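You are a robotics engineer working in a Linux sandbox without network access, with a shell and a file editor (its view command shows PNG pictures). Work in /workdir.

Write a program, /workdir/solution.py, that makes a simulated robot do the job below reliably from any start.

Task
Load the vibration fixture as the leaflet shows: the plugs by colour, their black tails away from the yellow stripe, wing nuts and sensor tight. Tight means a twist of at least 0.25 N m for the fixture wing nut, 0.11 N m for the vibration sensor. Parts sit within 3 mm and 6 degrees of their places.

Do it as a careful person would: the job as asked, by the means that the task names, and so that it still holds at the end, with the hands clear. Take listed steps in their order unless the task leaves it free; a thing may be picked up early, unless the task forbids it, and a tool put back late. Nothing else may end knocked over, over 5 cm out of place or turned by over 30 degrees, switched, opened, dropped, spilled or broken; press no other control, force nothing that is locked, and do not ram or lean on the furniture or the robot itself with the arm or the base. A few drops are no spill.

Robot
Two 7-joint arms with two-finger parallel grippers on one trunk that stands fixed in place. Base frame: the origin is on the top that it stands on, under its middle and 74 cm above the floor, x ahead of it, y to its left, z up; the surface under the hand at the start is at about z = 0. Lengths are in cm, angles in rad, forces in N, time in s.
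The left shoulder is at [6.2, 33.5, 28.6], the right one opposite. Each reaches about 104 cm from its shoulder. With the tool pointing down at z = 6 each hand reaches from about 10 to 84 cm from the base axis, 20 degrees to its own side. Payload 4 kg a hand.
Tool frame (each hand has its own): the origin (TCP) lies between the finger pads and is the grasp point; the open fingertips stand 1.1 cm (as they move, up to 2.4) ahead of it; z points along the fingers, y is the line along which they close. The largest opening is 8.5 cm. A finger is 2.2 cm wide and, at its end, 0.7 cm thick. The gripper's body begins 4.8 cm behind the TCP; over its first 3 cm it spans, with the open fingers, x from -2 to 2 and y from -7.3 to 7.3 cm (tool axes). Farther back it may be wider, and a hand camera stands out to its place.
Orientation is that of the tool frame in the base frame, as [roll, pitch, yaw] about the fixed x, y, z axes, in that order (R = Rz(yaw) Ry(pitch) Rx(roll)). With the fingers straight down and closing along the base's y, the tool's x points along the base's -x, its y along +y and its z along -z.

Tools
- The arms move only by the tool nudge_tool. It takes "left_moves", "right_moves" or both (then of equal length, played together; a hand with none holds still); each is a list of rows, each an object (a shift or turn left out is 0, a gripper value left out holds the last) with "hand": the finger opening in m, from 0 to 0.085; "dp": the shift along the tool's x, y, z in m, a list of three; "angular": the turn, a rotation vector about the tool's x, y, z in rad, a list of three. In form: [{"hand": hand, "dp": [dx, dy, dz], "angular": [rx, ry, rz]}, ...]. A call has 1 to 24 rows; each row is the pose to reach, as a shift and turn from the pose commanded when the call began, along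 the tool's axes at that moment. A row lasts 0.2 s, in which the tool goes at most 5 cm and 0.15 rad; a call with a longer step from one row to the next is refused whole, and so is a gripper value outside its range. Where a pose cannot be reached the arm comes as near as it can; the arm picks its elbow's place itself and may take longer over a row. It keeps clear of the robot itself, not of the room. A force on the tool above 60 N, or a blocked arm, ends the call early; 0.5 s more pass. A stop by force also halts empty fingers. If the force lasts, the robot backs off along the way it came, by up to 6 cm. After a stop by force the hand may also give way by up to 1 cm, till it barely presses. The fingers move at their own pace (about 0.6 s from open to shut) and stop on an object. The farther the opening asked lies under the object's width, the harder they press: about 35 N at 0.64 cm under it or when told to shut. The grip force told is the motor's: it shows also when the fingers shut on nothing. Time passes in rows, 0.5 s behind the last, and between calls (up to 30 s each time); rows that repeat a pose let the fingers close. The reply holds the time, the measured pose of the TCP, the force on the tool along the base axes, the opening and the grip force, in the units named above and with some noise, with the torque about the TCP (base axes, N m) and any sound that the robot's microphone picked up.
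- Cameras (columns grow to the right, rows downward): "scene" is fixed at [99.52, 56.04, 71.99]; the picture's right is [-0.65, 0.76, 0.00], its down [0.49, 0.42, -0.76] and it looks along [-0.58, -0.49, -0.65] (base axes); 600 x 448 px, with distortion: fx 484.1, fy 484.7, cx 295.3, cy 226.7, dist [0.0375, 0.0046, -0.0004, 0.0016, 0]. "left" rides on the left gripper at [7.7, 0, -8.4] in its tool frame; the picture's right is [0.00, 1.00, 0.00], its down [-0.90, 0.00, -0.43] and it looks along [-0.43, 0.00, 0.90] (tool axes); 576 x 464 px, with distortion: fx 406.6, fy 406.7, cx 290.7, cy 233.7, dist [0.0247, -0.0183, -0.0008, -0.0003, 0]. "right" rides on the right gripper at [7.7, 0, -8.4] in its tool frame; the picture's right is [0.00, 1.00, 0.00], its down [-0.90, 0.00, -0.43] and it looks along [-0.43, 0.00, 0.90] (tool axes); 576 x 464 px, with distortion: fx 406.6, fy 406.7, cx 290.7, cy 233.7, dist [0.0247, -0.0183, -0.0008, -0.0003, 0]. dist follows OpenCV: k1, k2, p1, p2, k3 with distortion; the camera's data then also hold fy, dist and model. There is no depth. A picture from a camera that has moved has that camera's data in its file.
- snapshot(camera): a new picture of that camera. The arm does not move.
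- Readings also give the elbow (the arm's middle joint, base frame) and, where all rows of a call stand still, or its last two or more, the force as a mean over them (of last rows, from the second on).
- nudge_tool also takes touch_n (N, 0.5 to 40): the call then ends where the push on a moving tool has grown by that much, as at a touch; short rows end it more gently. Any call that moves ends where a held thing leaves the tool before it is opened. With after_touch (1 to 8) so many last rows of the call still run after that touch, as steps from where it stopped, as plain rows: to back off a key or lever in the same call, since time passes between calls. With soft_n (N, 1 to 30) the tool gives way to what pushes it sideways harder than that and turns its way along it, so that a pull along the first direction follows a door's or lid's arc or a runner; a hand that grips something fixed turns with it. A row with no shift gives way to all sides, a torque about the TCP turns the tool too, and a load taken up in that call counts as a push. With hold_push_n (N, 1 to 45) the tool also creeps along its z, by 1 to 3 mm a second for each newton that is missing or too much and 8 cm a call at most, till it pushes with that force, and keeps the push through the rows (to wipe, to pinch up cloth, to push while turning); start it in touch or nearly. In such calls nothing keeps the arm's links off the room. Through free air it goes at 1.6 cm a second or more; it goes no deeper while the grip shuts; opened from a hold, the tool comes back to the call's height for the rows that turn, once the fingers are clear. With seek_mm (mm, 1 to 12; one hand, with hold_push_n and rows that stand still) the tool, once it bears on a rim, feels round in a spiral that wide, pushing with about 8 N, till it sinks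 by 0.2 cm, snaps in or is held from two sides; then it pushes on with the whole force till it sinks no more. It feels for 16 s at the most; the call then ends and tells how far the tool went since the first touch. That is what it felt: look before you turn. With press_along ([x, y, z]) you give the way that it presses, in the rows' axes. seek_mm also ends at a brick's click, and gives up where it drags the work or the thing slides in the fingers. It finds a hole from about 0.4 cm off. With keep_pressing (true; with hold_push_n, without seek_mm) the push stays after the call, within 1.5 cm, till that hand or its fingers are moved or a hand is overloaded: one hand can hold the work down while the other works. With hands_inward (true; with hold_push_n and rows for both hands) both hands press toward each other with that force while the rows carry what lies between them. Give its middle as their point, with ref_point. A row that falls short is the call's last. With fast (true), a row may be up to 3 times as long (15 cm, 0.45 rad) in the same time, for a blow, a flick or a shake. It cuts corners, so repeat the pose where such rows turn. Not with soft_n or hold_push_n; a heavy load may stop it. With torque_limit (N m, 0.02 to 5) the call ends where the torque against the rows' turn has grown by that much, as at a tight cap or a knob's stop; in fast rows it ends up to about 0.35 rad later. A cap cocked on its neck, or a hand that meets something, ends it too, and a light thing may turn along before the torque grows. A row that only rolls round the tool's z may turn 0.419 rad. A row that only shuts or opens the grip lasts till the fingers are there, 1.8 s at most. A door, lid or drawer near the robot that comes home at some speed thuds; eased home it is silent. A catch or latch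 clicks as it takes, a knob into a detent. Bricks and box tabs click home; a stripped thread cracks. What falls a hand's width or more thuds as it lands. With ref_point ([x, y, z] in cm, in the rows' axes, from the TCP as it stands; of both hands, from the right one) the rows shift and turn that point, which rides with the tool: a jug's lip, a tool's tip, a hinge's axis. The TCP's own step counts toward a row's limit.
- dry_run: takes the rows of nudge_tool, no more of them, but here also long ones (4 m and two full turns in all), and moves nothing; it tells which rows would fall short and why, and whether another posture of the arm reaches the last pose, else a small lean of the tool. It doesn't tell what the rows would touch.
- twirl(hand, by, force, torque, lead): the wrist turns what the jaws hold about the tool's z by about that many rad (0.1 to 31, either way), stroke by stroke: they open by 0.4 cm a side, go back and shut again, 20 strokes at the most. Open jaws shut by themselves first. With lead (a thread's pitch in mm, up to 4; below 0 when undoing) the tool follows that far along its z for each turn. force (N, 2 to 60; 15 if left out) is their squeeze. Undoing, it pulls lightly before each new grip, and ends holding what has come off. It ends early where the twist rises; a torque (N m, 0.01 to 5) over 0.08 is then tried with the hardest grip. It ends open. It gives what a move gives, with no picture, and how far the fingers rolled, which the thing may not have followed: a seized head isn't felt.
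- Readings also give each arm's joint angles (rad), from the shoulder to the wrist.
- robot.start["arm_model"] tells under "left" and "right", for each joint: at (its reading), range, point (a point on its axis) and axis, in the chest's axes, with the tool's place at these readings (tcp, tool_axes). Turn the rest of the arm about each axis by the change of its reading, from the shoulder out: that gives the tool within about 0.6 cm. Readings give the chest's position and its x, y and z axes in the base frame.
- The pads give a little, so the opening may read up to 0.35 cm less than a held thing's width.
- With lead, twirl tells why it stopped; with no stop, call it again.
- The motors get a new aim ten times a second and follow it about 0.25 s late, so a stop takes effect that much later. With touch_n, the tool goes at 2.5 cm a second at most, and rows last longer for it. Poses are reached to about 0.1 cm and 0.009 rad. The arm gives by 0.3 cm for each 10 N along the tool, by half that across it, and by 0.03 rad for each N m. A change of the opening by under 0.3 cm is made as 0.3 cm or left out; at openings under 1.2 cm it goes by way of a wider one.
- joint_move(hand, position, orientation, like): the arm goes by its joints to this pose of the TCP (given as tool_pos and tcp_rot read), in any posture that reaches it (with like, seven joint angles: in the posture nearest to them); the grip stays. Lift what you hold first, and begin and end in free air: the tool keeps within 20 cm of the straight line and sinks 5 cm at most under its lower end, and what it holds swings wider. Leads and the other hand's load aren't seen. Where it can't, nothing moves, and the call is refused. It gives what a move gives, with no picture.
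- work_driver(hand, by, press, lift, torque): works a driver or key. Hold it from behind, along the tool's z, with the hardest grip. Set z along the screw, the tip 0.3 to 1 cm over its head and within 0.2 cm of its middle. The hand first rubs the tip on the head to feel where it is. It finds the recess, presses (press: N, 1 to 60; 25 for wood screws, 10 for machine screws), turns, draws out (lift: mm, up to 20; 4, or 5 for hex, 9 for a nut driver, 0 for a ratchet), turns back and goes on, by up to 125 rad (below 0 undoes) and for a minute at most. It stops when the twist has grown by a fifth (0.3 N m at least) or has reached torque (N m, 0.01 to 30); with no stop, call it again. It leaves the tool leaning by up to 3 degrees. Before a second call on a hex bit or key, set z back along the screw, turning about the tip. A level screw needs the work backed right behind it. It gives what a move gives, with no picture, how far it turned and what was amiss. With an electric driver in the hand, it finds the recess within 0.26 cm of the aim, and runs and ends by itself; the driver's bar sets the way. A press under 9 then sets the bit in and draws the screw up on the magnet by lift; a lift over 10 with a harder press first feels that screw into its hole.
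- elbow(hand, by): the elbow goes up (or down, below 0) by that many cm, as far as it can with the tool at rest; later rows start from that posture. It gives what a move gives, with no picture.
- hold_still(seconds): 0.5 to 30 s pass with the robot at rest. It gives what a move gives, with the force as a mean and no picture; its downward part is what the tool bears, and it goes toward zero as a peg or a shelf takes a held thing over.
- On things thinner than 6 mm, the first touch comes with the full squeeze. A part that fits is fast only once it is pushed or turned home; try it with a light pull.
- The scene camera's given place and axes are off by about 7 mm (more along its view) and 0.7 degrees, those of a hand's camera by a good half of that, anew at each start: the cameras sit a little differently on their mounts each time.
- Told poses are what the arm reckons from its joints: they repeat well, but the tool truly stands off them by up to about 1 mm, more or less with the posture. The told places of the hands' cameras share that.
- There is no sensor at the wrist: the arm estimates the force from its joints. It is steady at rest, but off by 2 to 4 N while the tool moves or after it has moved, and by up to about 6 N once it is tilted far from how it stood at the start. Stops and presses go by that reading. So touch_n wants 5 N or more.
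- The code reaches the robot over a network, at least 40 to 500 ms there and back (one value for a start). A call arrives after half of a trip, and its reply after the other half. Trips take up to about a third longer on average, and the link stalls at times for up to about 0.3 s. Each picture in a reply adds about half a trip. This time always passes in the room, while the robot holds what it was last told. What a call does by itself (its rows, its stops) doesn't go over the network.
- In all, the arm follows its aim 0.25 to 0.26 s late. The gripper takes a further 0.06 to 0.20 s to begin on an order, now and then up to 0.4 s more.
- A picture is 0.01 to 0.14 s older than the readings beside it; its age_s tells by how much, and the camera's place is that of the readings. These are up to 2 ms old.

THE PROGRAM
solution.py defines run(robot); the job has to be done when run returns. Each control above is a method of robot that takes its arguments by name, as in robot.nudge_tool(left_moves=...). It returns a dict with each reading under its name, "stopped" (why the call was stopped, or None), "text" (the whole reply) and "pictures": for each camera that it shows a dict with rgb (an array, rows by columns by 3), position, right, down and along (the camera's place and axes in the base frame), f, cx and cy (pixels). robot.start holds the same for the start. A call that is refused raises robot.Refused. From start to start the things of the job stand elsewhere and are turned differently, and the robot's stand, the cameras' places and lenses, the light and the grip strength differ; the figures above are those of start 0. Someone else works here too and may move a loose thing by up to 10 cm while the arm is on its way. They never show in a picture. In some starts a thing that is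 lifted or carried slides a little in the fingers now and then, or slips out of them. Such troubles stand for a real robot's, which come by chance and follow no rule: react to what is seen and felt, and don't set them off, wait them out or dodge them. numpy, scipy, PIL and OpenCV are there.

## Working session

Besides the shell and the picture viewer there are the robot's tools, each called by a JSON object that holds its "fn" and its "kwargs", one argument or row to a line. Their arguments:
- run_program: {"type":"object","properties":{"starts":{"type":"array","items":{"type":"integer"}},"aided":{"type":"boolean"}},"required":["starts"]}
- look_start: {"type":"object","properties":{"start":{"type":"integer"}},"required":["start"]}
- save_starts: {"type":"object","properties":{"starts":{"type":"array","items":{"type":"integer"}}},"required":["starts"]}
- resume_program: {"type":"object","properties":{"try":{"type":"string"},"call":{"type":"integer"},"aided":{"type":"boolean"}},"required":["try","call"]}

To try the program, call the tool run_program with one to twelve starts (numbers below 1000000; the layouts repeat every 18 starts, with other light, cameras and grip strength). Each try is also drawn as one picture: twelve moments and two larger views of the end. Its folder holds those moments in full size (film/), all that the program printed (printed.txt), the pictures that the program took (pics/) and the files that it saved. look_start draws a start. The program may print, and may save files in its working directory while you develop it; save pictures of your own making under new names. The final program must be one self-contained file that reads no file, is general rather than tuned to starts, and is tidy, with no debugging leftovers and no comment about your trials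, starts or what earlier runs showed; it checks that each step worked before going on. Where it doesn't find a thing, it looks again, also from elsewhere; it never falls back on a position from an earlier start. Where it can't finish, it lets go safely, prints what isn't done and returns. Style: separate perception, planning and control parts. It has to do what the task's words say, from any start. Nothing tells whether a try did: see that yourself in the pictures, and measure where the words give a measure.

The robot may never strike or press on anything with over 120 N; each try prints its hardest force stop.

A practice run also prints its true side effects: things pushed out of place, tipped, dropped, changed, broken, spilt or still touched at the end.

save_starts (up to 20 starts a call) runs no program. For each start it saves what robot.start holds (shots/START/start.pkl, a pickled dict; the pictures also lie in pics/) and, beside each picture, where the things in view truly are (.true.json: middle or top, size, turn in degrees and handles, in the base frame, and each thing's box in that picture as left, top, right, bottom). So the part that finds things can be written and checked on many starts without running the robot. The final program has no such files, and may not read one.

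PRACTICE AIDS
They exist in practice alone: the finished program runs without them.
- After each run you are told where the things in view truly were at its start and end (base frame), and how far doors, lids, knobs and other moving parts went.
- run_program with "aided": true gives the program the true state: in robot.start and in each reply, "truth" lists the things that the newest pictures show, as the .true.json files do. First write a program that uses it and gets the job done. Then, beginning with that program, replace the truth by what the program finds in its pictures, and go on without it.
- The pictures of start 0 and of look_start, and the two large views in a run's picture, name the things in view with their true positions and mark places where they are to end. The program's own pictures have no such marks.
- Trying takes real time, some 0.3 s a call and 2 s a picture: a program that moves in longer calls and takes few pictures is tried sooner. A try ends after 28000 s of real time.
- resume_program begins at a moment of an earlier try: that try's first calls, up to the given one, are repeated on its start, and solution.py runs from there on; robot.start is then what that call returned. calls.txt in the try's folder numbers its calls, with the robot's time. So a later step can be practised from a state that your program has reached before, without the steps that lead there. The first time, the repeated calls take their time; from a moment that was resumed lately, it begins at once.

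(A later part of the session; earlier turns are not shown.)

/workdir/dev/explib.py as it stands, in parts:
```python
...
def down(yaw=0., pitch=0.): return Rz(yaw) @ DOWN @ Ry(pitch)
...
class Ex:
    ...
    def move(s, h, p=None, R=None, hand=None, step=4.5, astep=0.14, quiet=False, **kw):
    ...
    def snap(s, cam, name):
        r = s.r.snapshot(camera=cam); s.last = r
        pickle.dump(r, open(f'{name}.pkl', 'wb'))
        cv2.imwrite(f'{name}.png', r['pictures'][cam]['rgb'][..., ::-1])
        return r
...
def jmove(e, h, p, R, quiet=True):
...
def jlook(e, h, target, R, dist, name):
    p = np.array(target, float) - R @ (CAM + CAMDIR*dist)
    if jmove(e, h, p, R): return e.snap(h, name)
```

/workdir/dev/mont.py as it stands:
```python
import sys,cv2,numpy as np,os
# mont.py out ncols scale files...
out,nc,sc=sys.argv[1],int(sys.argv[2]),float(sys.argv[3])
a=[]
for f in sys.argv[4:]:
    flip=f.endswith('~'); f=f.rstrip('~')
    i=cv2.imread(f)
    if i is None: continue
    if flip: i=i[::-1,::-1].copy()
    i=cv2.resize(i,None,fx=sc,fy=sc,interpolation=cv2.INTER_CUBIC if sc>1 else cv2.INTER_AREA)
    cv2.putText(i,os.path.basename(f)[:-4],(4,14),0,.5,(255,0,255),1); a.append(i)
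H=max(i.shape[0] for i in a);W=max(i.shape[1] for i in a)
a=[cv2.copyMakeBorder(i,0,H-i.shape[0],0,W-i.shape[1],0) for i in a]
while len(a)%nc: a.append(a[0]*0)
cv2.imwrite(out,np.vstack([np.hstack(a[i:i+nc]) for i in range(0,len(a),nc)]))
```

View /workdir/pics/a.png

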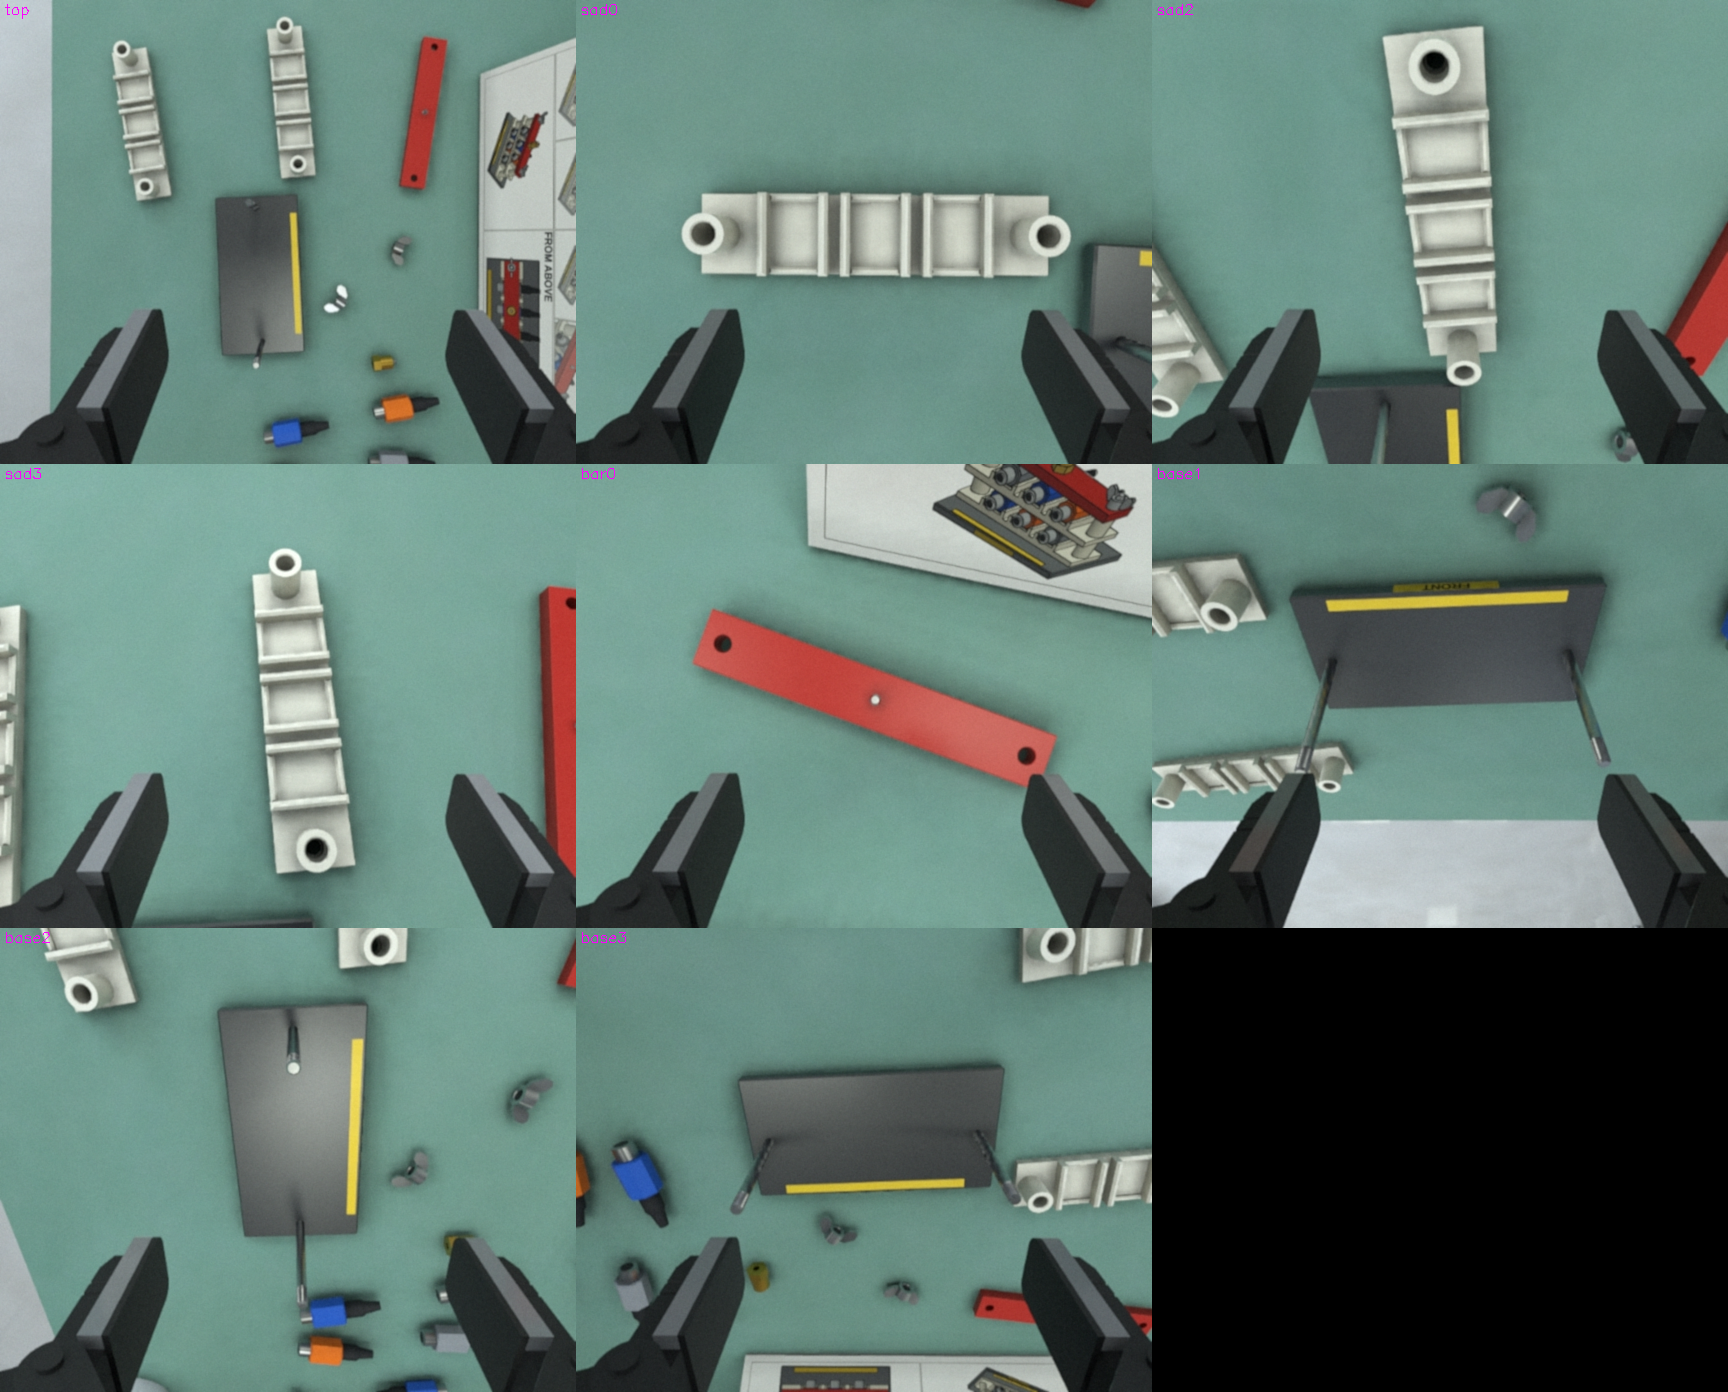

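View /workdir/pics/b.png

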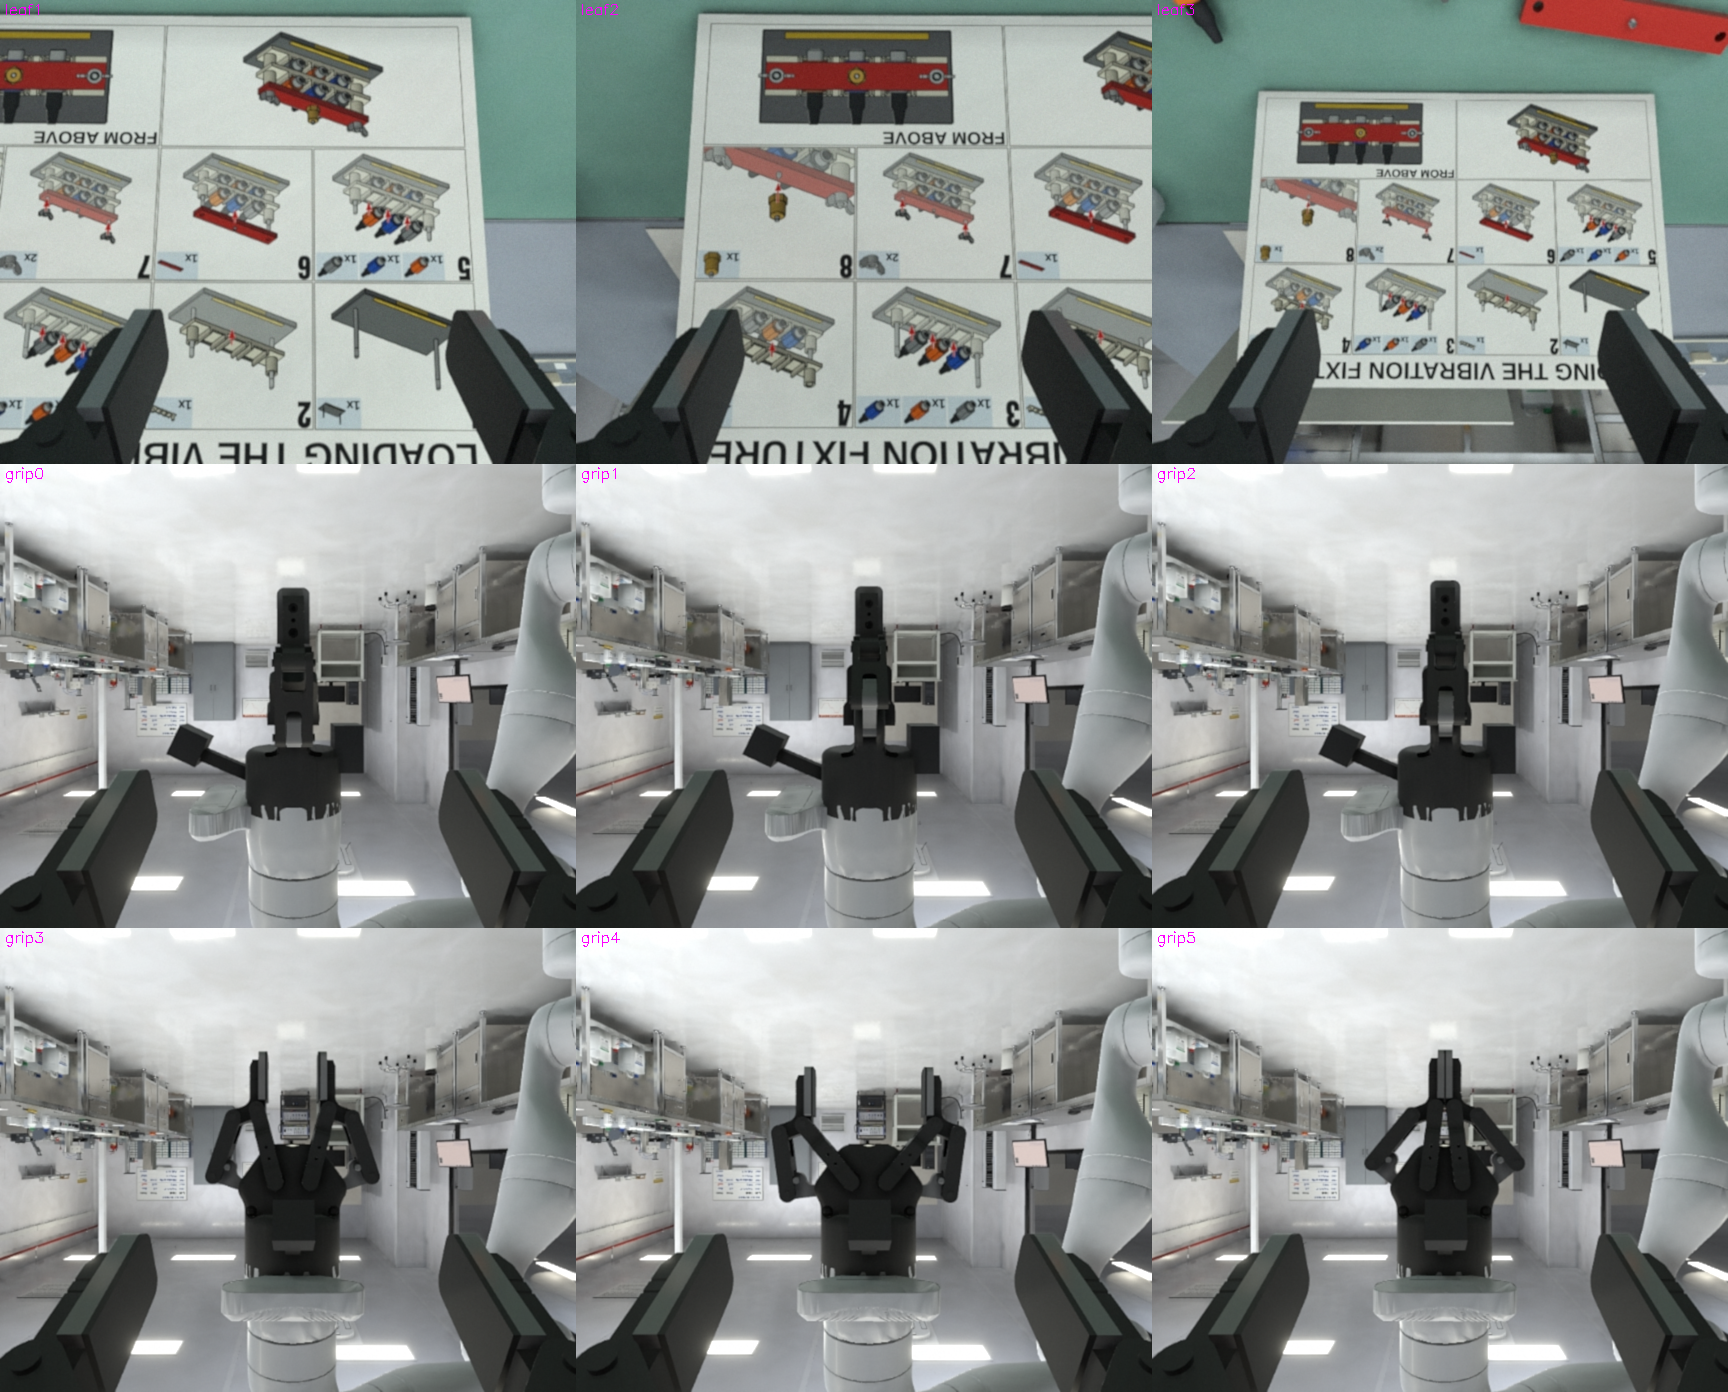

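```bash
cd /workdir; cat >> dev/explib.py <<'E'

def tip(w): return np.sqrt(32.6-(w/2-.49)**2)-3.27
def grip(e, h, w):
    r = e.r.nudge_tool(**{h+'_moves': [{'hand': w/100}]*2}); e.last = r
    print('grip', w, '->', r[h+'_width'], r[h+'_gripper_force'], r[h+'_wrist_force'], r['stopped'])
    return r
def touch(e, h, d, n=6, **kw):
    p, R = e.cmd[h]
    r = e.move(h, p+np.array(d, float), R, step=0.4, quiet=True, touch_n=n, **kw)
    print('   touch at', r[h+'_tool_pos'], r['stopped'], r[h+'_moment']); return r
def show(e, name, d=16, dz=-1.5):
    # the left hand shows what it holds to the right camera, from two sides
    p = np.array([45, 8, 38.])
    jmove(e, 'left', p, down(np.pi))
    jlook(e, 'right', p+[0, 0, dz], down(np.pi/2, -1.126), d+6, name+'_a')
    e.move('left', p, down(np.pi/2), quiet=True); e.snap('right', name+'_b')
E
cat dev/explib.py > solution.py; cat >> solution.py <<'E'

def run(robot):
    e = Ex(robot); pi=np.pi; L='left'; d=np.radians
    jmove(e, 'right', [30, -35, 45], down(pi/2), True)
    V = lambda yaw, t=0: down(yaw, 0.445+t)
    jmove(e, L, [60, 8, 25], down(pi))
    jlook(e, L, [68, 8.5, 1], V(pi+d(6)), 15.5, 'sadc')
    jlook(e, L, [61, 7.8, 1], V(pi+d(6)), 16.5, 'sade')
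    R = down(pi+d(6))
    e.move(L, [68, 8.5, 10], R, hand=7, quiet=True); e.snap(L, 'sad_pre')
    e.move(L, [68, 8.5, 2.35], R, quiet=True); grip(e, L, 0); e.snap(L, 'sad_grip')
    e.move(L, [68, 8.5, 20], R, quiet=True); e.snap(L, 'sad_up')
    show(e, 'sadshow', 22)
    jmove(e, 'right', [30, -35, 45], down(pi/2), True)
    R = down(pi+d(3))
    jmove(e, L, [44.9, 12.6, 22], R); e.snap(L, 'sad_hover1')
    e.move(L, [44.9, 12.6, 14.6], R, quiet=True); e.snap(L, 'sad_hover2')
    touch(e, L, [0, 0, -5]); e.snap(L, 'sad_in')
    touch(e, L, [0, 0, -7]); e.snap(L, 'sad_down')
    grip(e, L, 6.5)
    e.move(L, [44.9, 12.6, 22], R, quiet=True); e.snap(L, 'sad_done')
    # plug
    jlook(e, L, [24.3, 7.6, 1.4], V(pi+d(11)), 16, 'plugtop')
    R = down(pi+d(11+90-180))
    jmove(e, L, [24.3, 7.6, 12], R)
    e.move(L, [24.1, 8.8, 8], R, hand=5.5, quiet=True); e.snap(L, 'plug_pre')
    e.move(L, [24.1, 8.8, 3.4], R, quiet=True); grip(e, L, 0); e.snap(L, 'plug_grip')
    e.move(L, [24.1, 8.8, 20], R, quiet=True); e.snap(L, 'plug_up')
    show(e, 'plugshow', 14)
E
```

```text
(no output)
```

{"fn": "run_program", "kwargs": {
  "starts": [0],
  "aided": true
}}

```text
start 0: the program ran to its end; ended at 99 s after 45 calls; force stops 0; side effects: vf blue1 is still touched; picture: runs/005_start0/film.png
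truly, at the start (base frame, cm): fixture base middle [44.9, 12.6, 5.7], turned 3.0 degrees; plug saddle middle [68.0, 8.5, 1.8], turned -174.0 degrees; blue field plug middle [24.3, 7.6, 1.4], turned -169.0 degrees; orange field plug middle [17.7, 7.7, 1.4], turned 173.0 degrees; grey field plug middle [5.1, 10.7, 1.4], turned -65.0 degrees; plug saddle middle [65.0, 28.5, 1.8], turned 10.0 degrees; grey field plug middle [20.1, -6.2, 1.4], turned 179.0 degrees; blue field plug middle [9.8, -2.2, 1.4], turned 7.0 degrees; orange field plug middle [27.6, -6.8, 1.4], turned -169.0 degrees; clamp bar middle [66.5, -9.2, 1.0], turned -9.0 degrees; fixture wing nut middle [41.5, 2.2, 0.9], turned 146.0 degrees; fixture wing nut middle [48.3, -6.2, 0.9], turned -21.0 degrees; vibration sensor middle [33.2, -4.1, 0.9], turned -84.0 degrees; leaflet middle [50.8, -26.5, 13.3], turned 180.0 degrees; patch chart middle [37.0, -50.1, 13.3], turned 0.0 degrees
truly, at the end (base frame, cm): fixture base middle [44.9, 12.6, 5.7], turned 3.0 degrees; plug saddle middle [46.0, 9.1, 3.2], turned 122.0 degrees; blue field plug middle [45.0, 6.8, 36.0], turned 180.0 degrees; orange field plug middle [17.7, 7.7, 1.4], turned 173.0 degrees; grey field plug middle [5.1, 10.7, 1.4], turned -65.0 degrees; plug saddle middle [65.0, 28.5, 1.8], turned 10.0 degrees; grey field plug middle [20.1, -6.2, 1.4], turned 179.0 degrees; blue field plug middle [9.8, -2.2, 1.4], turned 7.0 degrees; orange field plug middle [27.6, -6.8, 1.4], turned -169.0 degrees; clamp bar middle [66.5, -9.2, 1.0], turned -9.0 degrees; fixture wing nut middle [41.5, 2.2, 0.9], turned 146.0 degrees; fixture wing nut middle [48.3, -6.2, 0.9], turned -21.0 degrees; vibration sensor middle [33.2, -4.1, 0.9], turned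 -84.0 degrees; leaflet middle [50.8, -26.5, 13.3], turned 180.0 degrees
66 -0.    1.09 -0.53] 0.0 got [0.412, 0.391, -0.199, 1.356, 0.073, 1.408, 0.326] err [ 0.73 -3.73  9.35] t 50.5 stopped (left hand): the held thing left the tool; the commanded pose is now the measured one 2.6
move left [44.9 12.6 14.6] err [ 0.65 -3.72  9.31] [-0.003 -0.007  0.986] F [0.2, -0.1, -0.1] w 0.0 q [0.41, 0.44, -0.197, 1.529, 0.087, 1.189, 0.311] t 51.6 stop None [] 0.8
move left [44.9 12.6  9.6] err [ 0.58 -3.63  9.37] [-0.003 -0.007  0.986] F [-0.2, 0.3, 0.7] w 0.0 q [0.414, 0.49, -0.192, 1.621, 0.099, 1.047, 0.3] t 55.0 stop None [] 2.3
   touch at [45.48, 8.97, 18.97] None [0.01, 0.14, 0.06]
move left [44.9 12.6  2.6] err [ 0.66 -3.71  9.34] [-0.004 -0.006  0.986] F [0.9, -0.3, 0.4] w 0.0 q [0.424, 0.59, -0.178, 1.714, 0.126, 0.853, 0.278] t 59.4 stop None [] 2.9
   touch at [45.56, 8.89, 11.94] None [-0.06, 0.22, 0.03]
grip 6.5 -> 6.53 0.0 [0.3, -0.3, 1.0] None
move left [44.9 12.6 22. ] err [ 0.72 -3.67  9.43] [-0.005 -0.004  0.986] F [-0.6, -1.0, 0.1] w 6.53 q [0.403, 0.389, -0.209, 1.358, 0.077, 1.407, 0.323] t 62.6 stop None [] 1.2
jmove left [21.   7.   6.5] ik [ 1.5   0.53  0.    2.37  1.01  0.53 -2.65] 0.0 got [1.513, 0.522, 0.024, 2.372, 0.988, 0.517, -2.62] err [0.01 0.03 0.04] t 72.2 None 5.1
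jmove left [24.3  7.6 12. ] ik [ 0.94  0.32 -0.    2.21  0.    0.62  0.44] 0.0 got [0.92, 0.318, -0.033, 2.206, 0.026, 0.62, 0.403] err [ 0.    0.01 -0.01] t 82.0 None 5.2
move left [24.1  8.8  8. ] err [0.04 0.02 0.04] [ 0.001 -0.    -0.004] F [-0.5, -0.8, 0.2] w 5.51 q [0.897, 0.405, -0.033, 2.286, 0.03, 0.45, 0.422] t 83.2 stop None [] 0.9
move left [24.1  8.8  3.4] err [ 0.01  0.   -0.  ] [ 0.001 -0.    -0.004] F [0.7, -0.3, 1.2] w 5.51 q [0.906, 0.543, -0.023, 2.325, 0.042, 0.274, 0.41] t 84.4 stop None [] 0.6
grip 0 -> 2.76 35.1 [-0.1, 0.2, 1.3] None
move left [24.1  8.8 20. ] err [ 0.    0.05 -0.02] [ 0.001 -0.    -0.004] F [-0.4, -1.1, -1.2] w 2.76 q [0.859, 0.131, -0.073, 2.103, 0.012, 0.906, 0.436] t 87.5 stop None [] 1.5
jmove left [45.  8. 38.] ik [ 0.57  0.36  0.    1.18 -0.    1.6  -0.57] 0.0 got [0.564, 0.363, -0.003, 1.175, 0.0, 1.604, -0.564] err [ 0.    0.02 -0.01] t 91.5 None 3.8
jmove right [45.  -1.1 39.8] ik [ 0.1   0.29 -0.    1.81 -1.22  1.27 -1.12] 0.0 got [0.063, 0.29, -0.047, 1.81, -1.215, 1.258, -1.124] err [-0.02  0.01 -0.09] t 95.8 None 3.7
move left [45.  8. 38.] err [ 0.03  0.02 -0.01] [ 0.002 -0.002  0.   ] F [-0.8, -0.2, 1.4] w 2.76 q [0.38, 0.382, -0.305, 1.168, 0.115, 1.607, 0.909] t 99.0 stop None [] 2.9
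```

```bash
cd /workdir/runs/005_start0; cut -c1-260 printed.txt | head -18; python3 /workdir/dev/mont.py /workdir/pics/a.png 3 1 sadc.png sad_grip.png sad_up.png sadshow_?.png sad_hover1.png plug_up.png plugshow_?.png
```

```text
jmove right [ 30 -35  45] ik [-0.09 -0.16  0.    1.55  0.    1.76 -1.48] 0.0 got [-0.152, -0.162, -0.045, 1.545, -0.009, 1.756, -1.47] err [ 0.05 -0.01  0.02] t 12.2 None 6.5
jmove left [60  8 25] ik [ 0.43  0.74  0.    0.95 -0.    1.45 -0.43] 0.0 got [0.438, 0.738, 0.014, 0.951, -0.007, 1.454, -0.426] err [ 0.   -0.02  0.01] t 21.8 None 5.5
jmove left [64.7  8.2  5.6] ik [ 0.52  0.84  0.    1.56  0.62  0.45 -1.15] 0.0 got [0.543, 0.836, 0.031, 1.571, 0.59, 0.431, -1.131] err [-0.06 -0.04 -0.01] t 25.6 None 2.3
jmove left [57.7  7.5  6.6] ik [ 0.61  0.73  0.    1.77  0.79  0.41 -1.41] 0.0 got [0.606, 0.733, 0.012, 1.763, 0.761, 0.394, -1.361] err [0.41 0.1  0.18] t 27.3 None 1.2
move left [68.   8.5 10. ] err [-0.01  0.    0.04] [-0.004 -0.003  0.002] F [0.6, 1.5, 0.8] w 6.99 q [0.258, 1.077, -0.351, 0.787, 0.312, 1.318, -0.614] t 29.2 stop None [] 1.2
move left [68.    8.5   2.35] err [ 0.02 -0.06  0.  ] [-0.002 -0.002  0.002] F [0.1, 0.1, 0.3] w 6.99 q [0.262, 1.161, -0.325, 0.855, 0.323, 1.166, -0.63] t 30.4 stop None [] 0.7
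grip 0 -> 4.6 35.2 [-1.2, 0.1, -0.1] None
move left [68.   8.5 20. ] err [-0.03  0.    0.02] [-0.001 -0.     0.002] F [-0.4, -0.6, 0.5] w 4.6 q [0.291, 1.012, -0.323, 0.59, 0.271, 1.564, -0.572] t 33.5 stop None [] 1.7
jmove left [45.  8. 38.] ik [ 0.57  0.36  0.    1.18 -0.    1.6  -0.57] 0.0 got [0.555, 0.365, -0.024, 1.173, 0.012, 1.607, -0.572] err [-0.01 -0.02 -0.03] t 36.1 None 2.6
jmove right [45.  -9.1 39.8] ik [-0.11  0.29 -0.    1.81 -1.13  1.44 -1.05] 0.0 got [-0.113, 0.29, -0.01, 1.806, -1.131, 1.435, -1.051] err [0.   0.03 0.02] t 40.2 None 3.8
move left [45.  8. 38.] err [ 0.01  0.02 -0.04] [0.002 0.002 0.002] F [0.4, -0.4, 0.3] w 4.6 q [0.363, 0.38, -0.328, 1.173, 0.119, 1.604, 0.908] t 43.5 stop None [] 3.5
jmove right [ 30 -35  45] ik [-0.09 -0.16  0.    1.55  0.    1.76 -1.48] 0.0 got [-0.091, -0.159, 0.0, 1.543, -0.002, 1.759, -1.482] err [0.05 0.   0.01] t 47.7 None 3.5
jmove left [44.9 12.6 22. ] ik [ 0.48  0.39  0.    1.66 -0.    1.09 -0.53] 0.0 got [0.412, 0.391, -0.199, 1.356, 0.073, 1.408, 0.326] err [ 0.73 -3.73  9.35] t 50.5 stopped (left hand): the held thing left the tool; the commanded pose is now the measured one 2
move left [44.9 12.6 14.6] err [ 0.65 -3.72  9.31] [-0.003 -0.007  0.986] F [0.2, -0.1, -0.1] w 0.0 q [0.41, 0.44, -0.197, 1.529, 0.087, 1.189, 0.311] t 51.6 stop None [] 0.8
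move left [44.9 12.6  9.6] err [ 0.58 -3.63  9.37] [-0.003 -0.007  0.986] F [-0.2, 0.3, 0.7] w 0.0 q [0.414, 0.49, -0.192, 1.621, 0.099, 1.047, 0.3] t 55.0 stop None [] 2.3
   touch at [45.48, 8.97, 18.97] None [0.01, 0.14, 0.06]
move left [44.9 12.6  2.6] err [ 0.66 -3.71  9.34] [-0.004 -0.006  0.986] F [0.9, -0.3, 0.4] w 0.0 q [0.424, 0.59, -0.178, 1.714, 0.126, 0.853, 0.278] t 59.4 stop None [] 2.9
   touch at [45.56, 8.89, 11.94] None [-0.06, 0.22, 0.03]
```

View /workdir/pics/a.png

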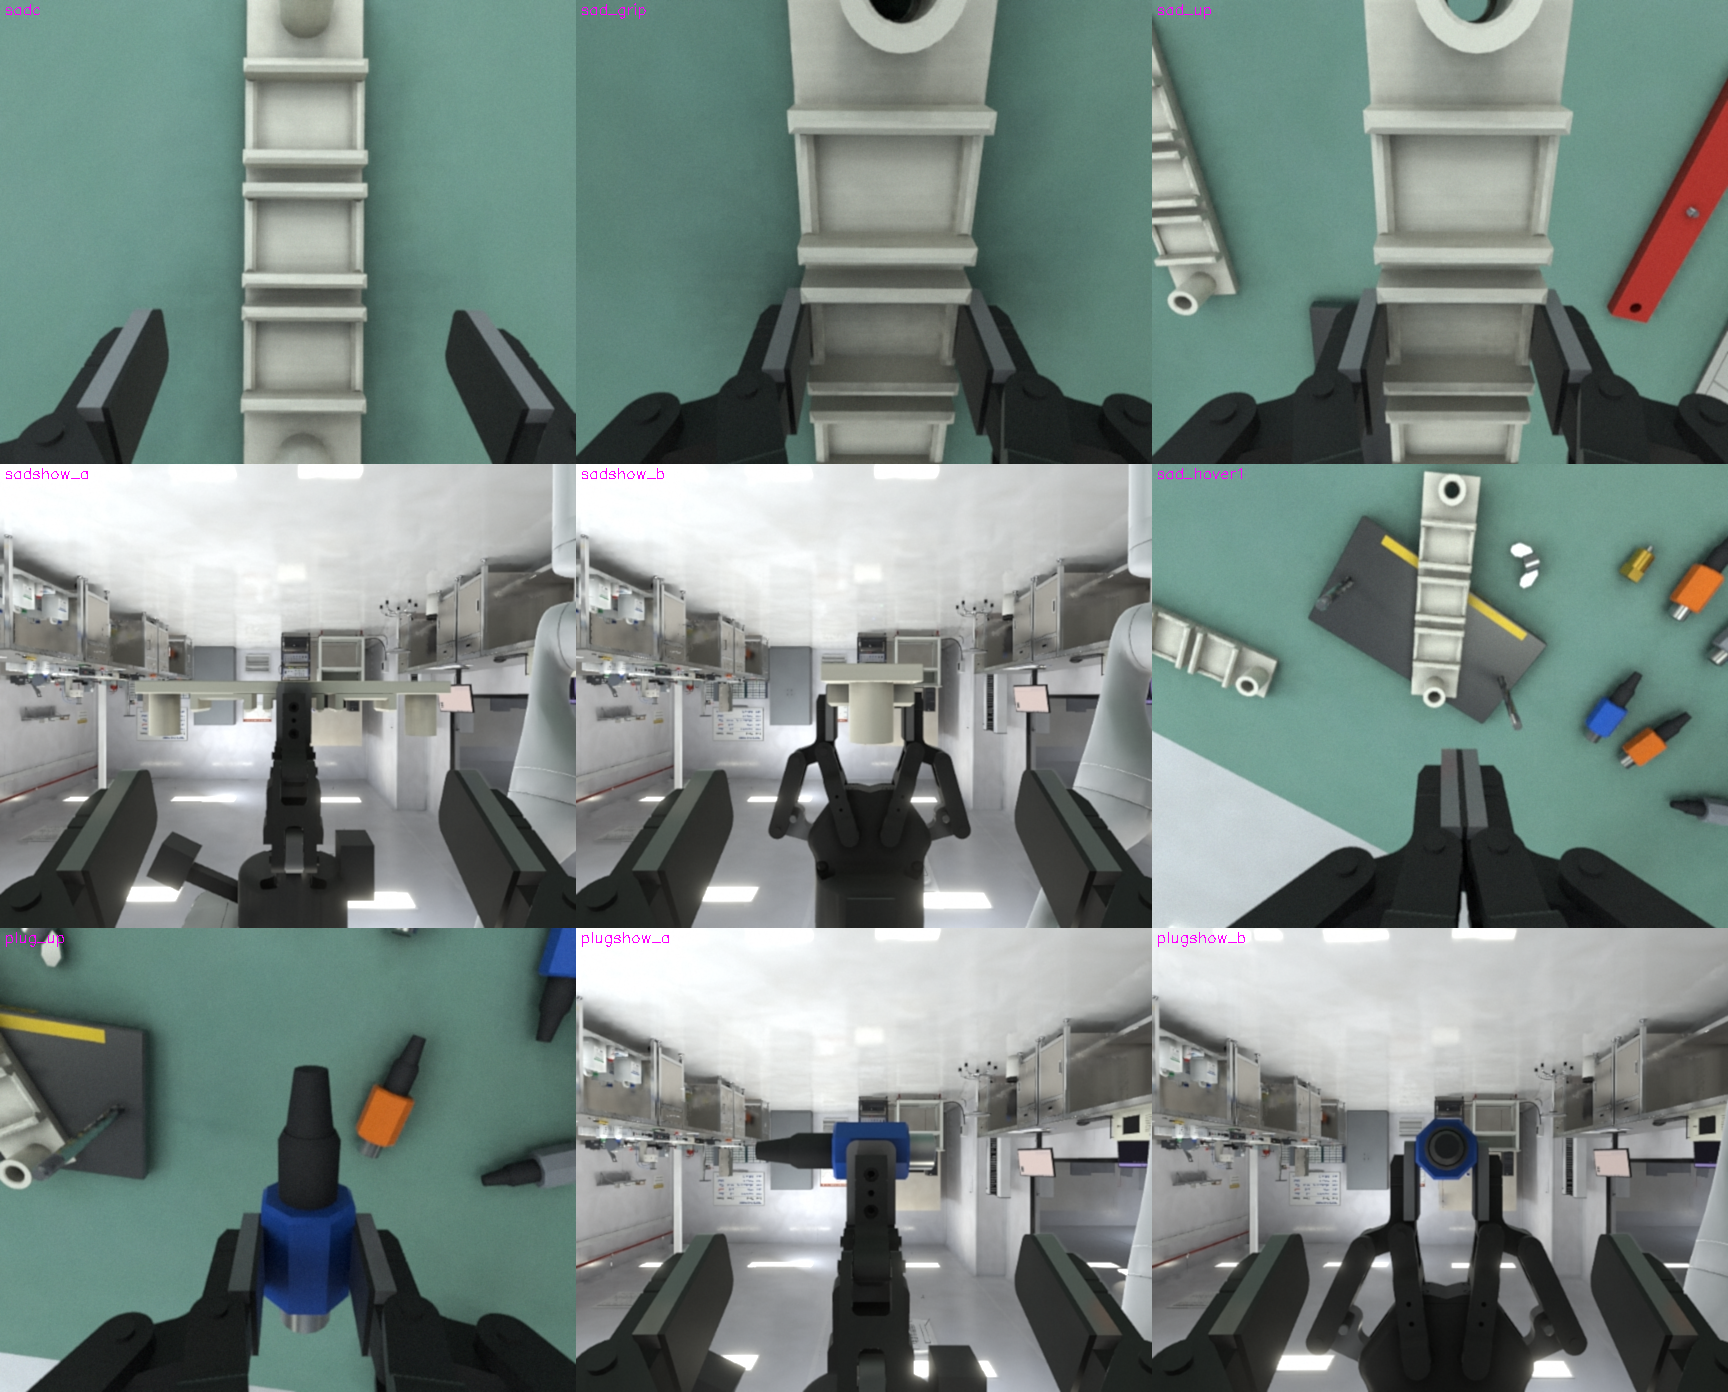

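```bash
cd /workdir; cat > dev/zoom.py <<'E'
import sys,cv2,numpy as np
# zoom.py out ncols scale gamma file:x0,y0,x1,y1 ...
out,nc,sc,g=sys.argv[1],int(sys.argv[2]),float(sys.argv[3]),float(sys.argv[4]); a=[]
for s in sys.argv[5:]:
    f,b=s.split(':'); x0,y0,x1,y1=map(int,b.split(','))
    i=cv2.imread(f)[y0:y1,x0:x1]; i=(255*(i/255.)**g).astype(np.uint8)
    i=cv2.resize(i,None,fx=sc,fy=sc,interpolation=cv2.INTER_CUBIC)
    for x in range((x0//20+1)*20,x1,20):
        X=int((x-x0+.5)*sc); cv2.line(i,(X,0),(X,6),(255,0,255)); cv2.putText(i,str(x),(X-10,18),0,.35,(255,0,255))
    for y in range((y0//20+1)*20,y1,20):
        Y=int((y-y0+.5)*sc); cv2.line(i,(0,Y),(6,Y),(255,0,255)); cv2.putText(i,str(y),(8,Y+4),0,.35,(255,0,255))
    a.append(i)
H=max(i.shape[0] for i in a);W=max(i.shape[1] for i in a)
a=[cv2.copyMakeBorder(i,0,H-i.shape[0],0,W-i.shape[1],0) for i in a]
while len(a)%nc: a.append(a[0]*0)
cv2.imwrite(out,np.vstack([np.hstack(a[i:i+nc]) for i in range(0,len(a),nc)]))
E
cd runs; python3 ../dev/zoom.py ../pics/a.png 2 4 0.7 005_start0/sadshow_a.png:125,195,305,300 005_start0/sadshow_b.png:210,185,390,300 005_start0/plugshow_a.png:170,180,370,290 005_start0/plugshow_b.png:210,180,390,290 004_start0/grip0.png:180,230,380,340 005_start0/sadshow_a.png:190,350,390,464
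```

```text
(no output)
```

View /workdir/pics/a.png

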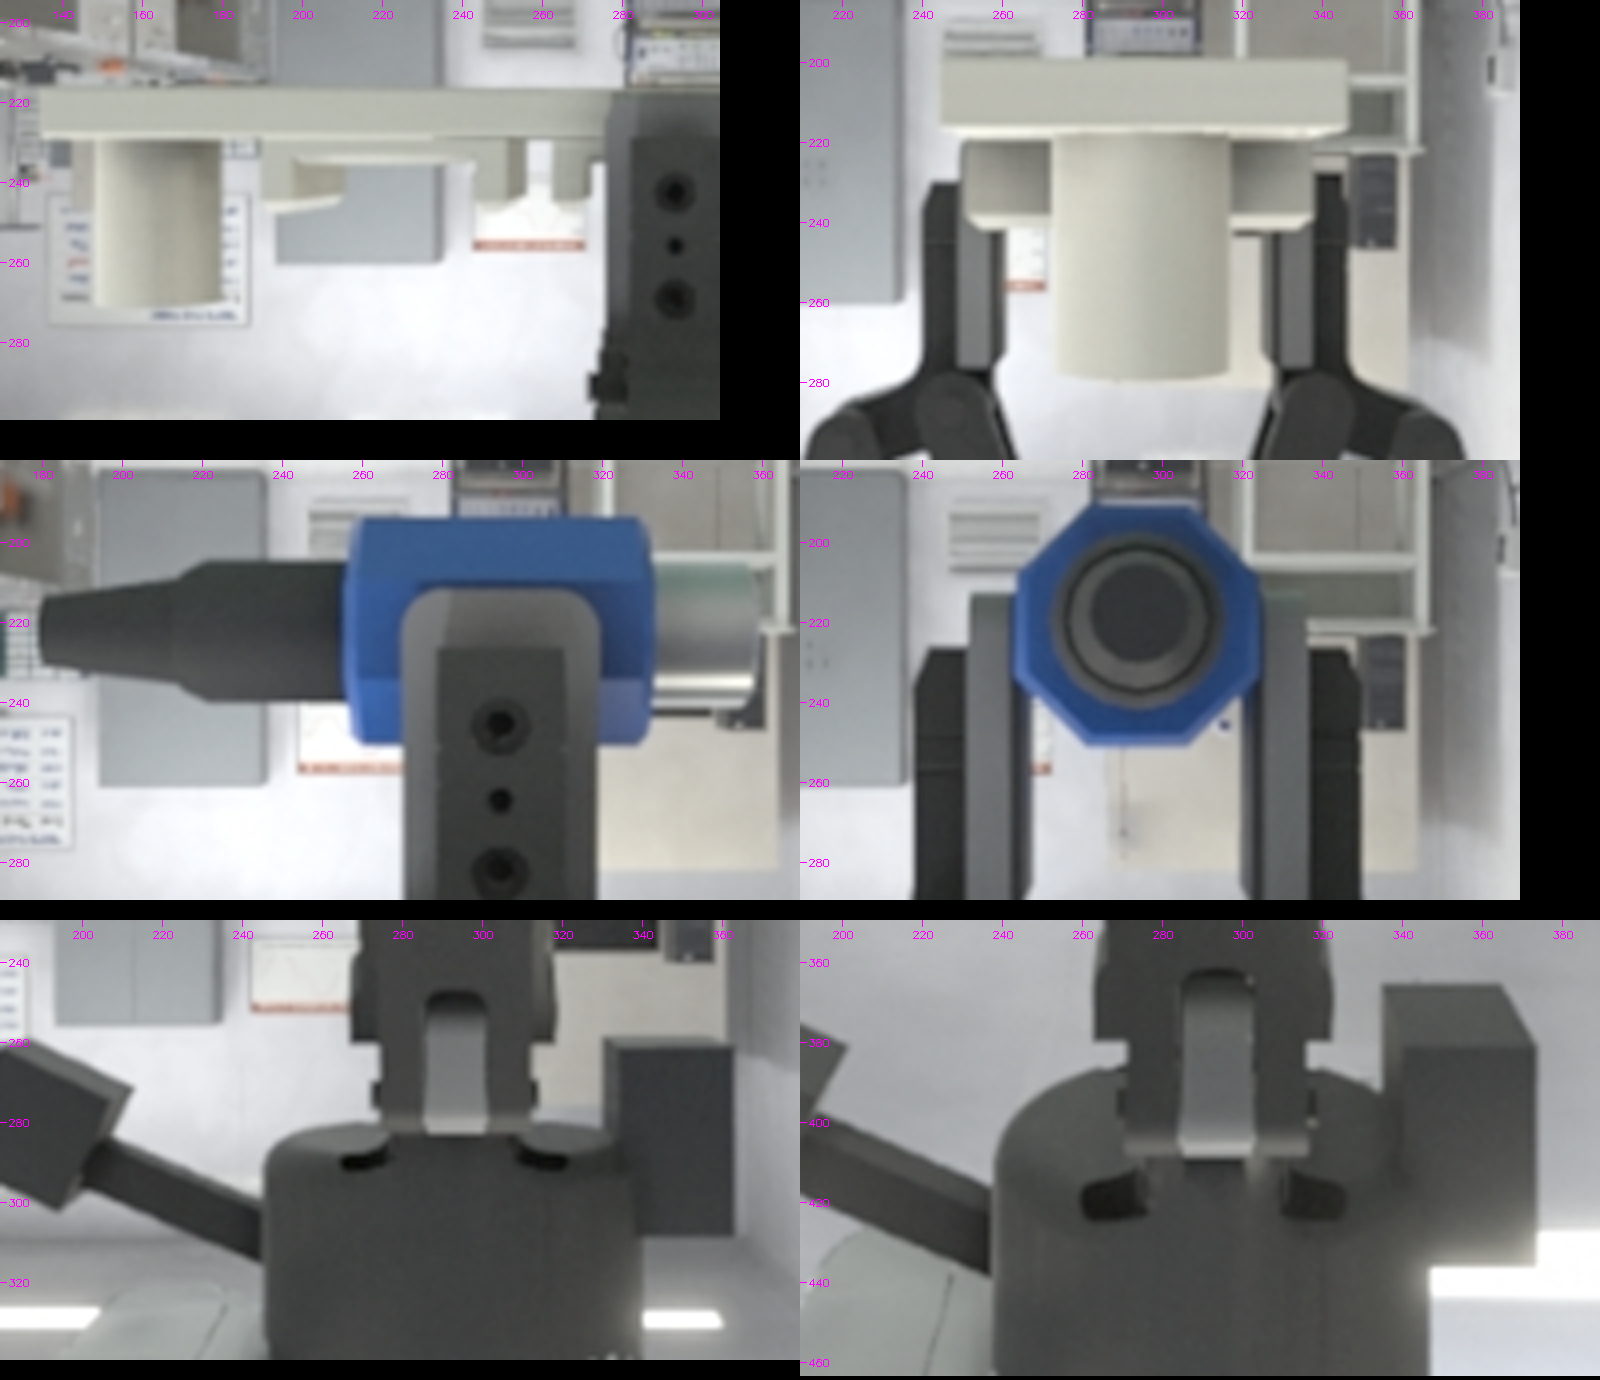

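```bash
cd /workdir/runs; python3 - <<'E'
import cv2
i=cv2.imread('003_start0/nut1.png'); M=cv2.getRotationMatrix2D((303,237),124,1); cv2.imwrite('../pics/nutr.png',cv2.warpAffine(i,M,(576,464),flags=cv2.INTER_CUBIC))
E
python3 ../dev/zoom.py ../pics/a.png 2 6 0.8 ../pics/nutr.png:243,197,363,277 003_start0/sensor.png:245,197,365,277 004_start0/leaf2.png:170,20,300,130 004_start0/base1.png:400,180,480,310
```

```text
(no output)
```

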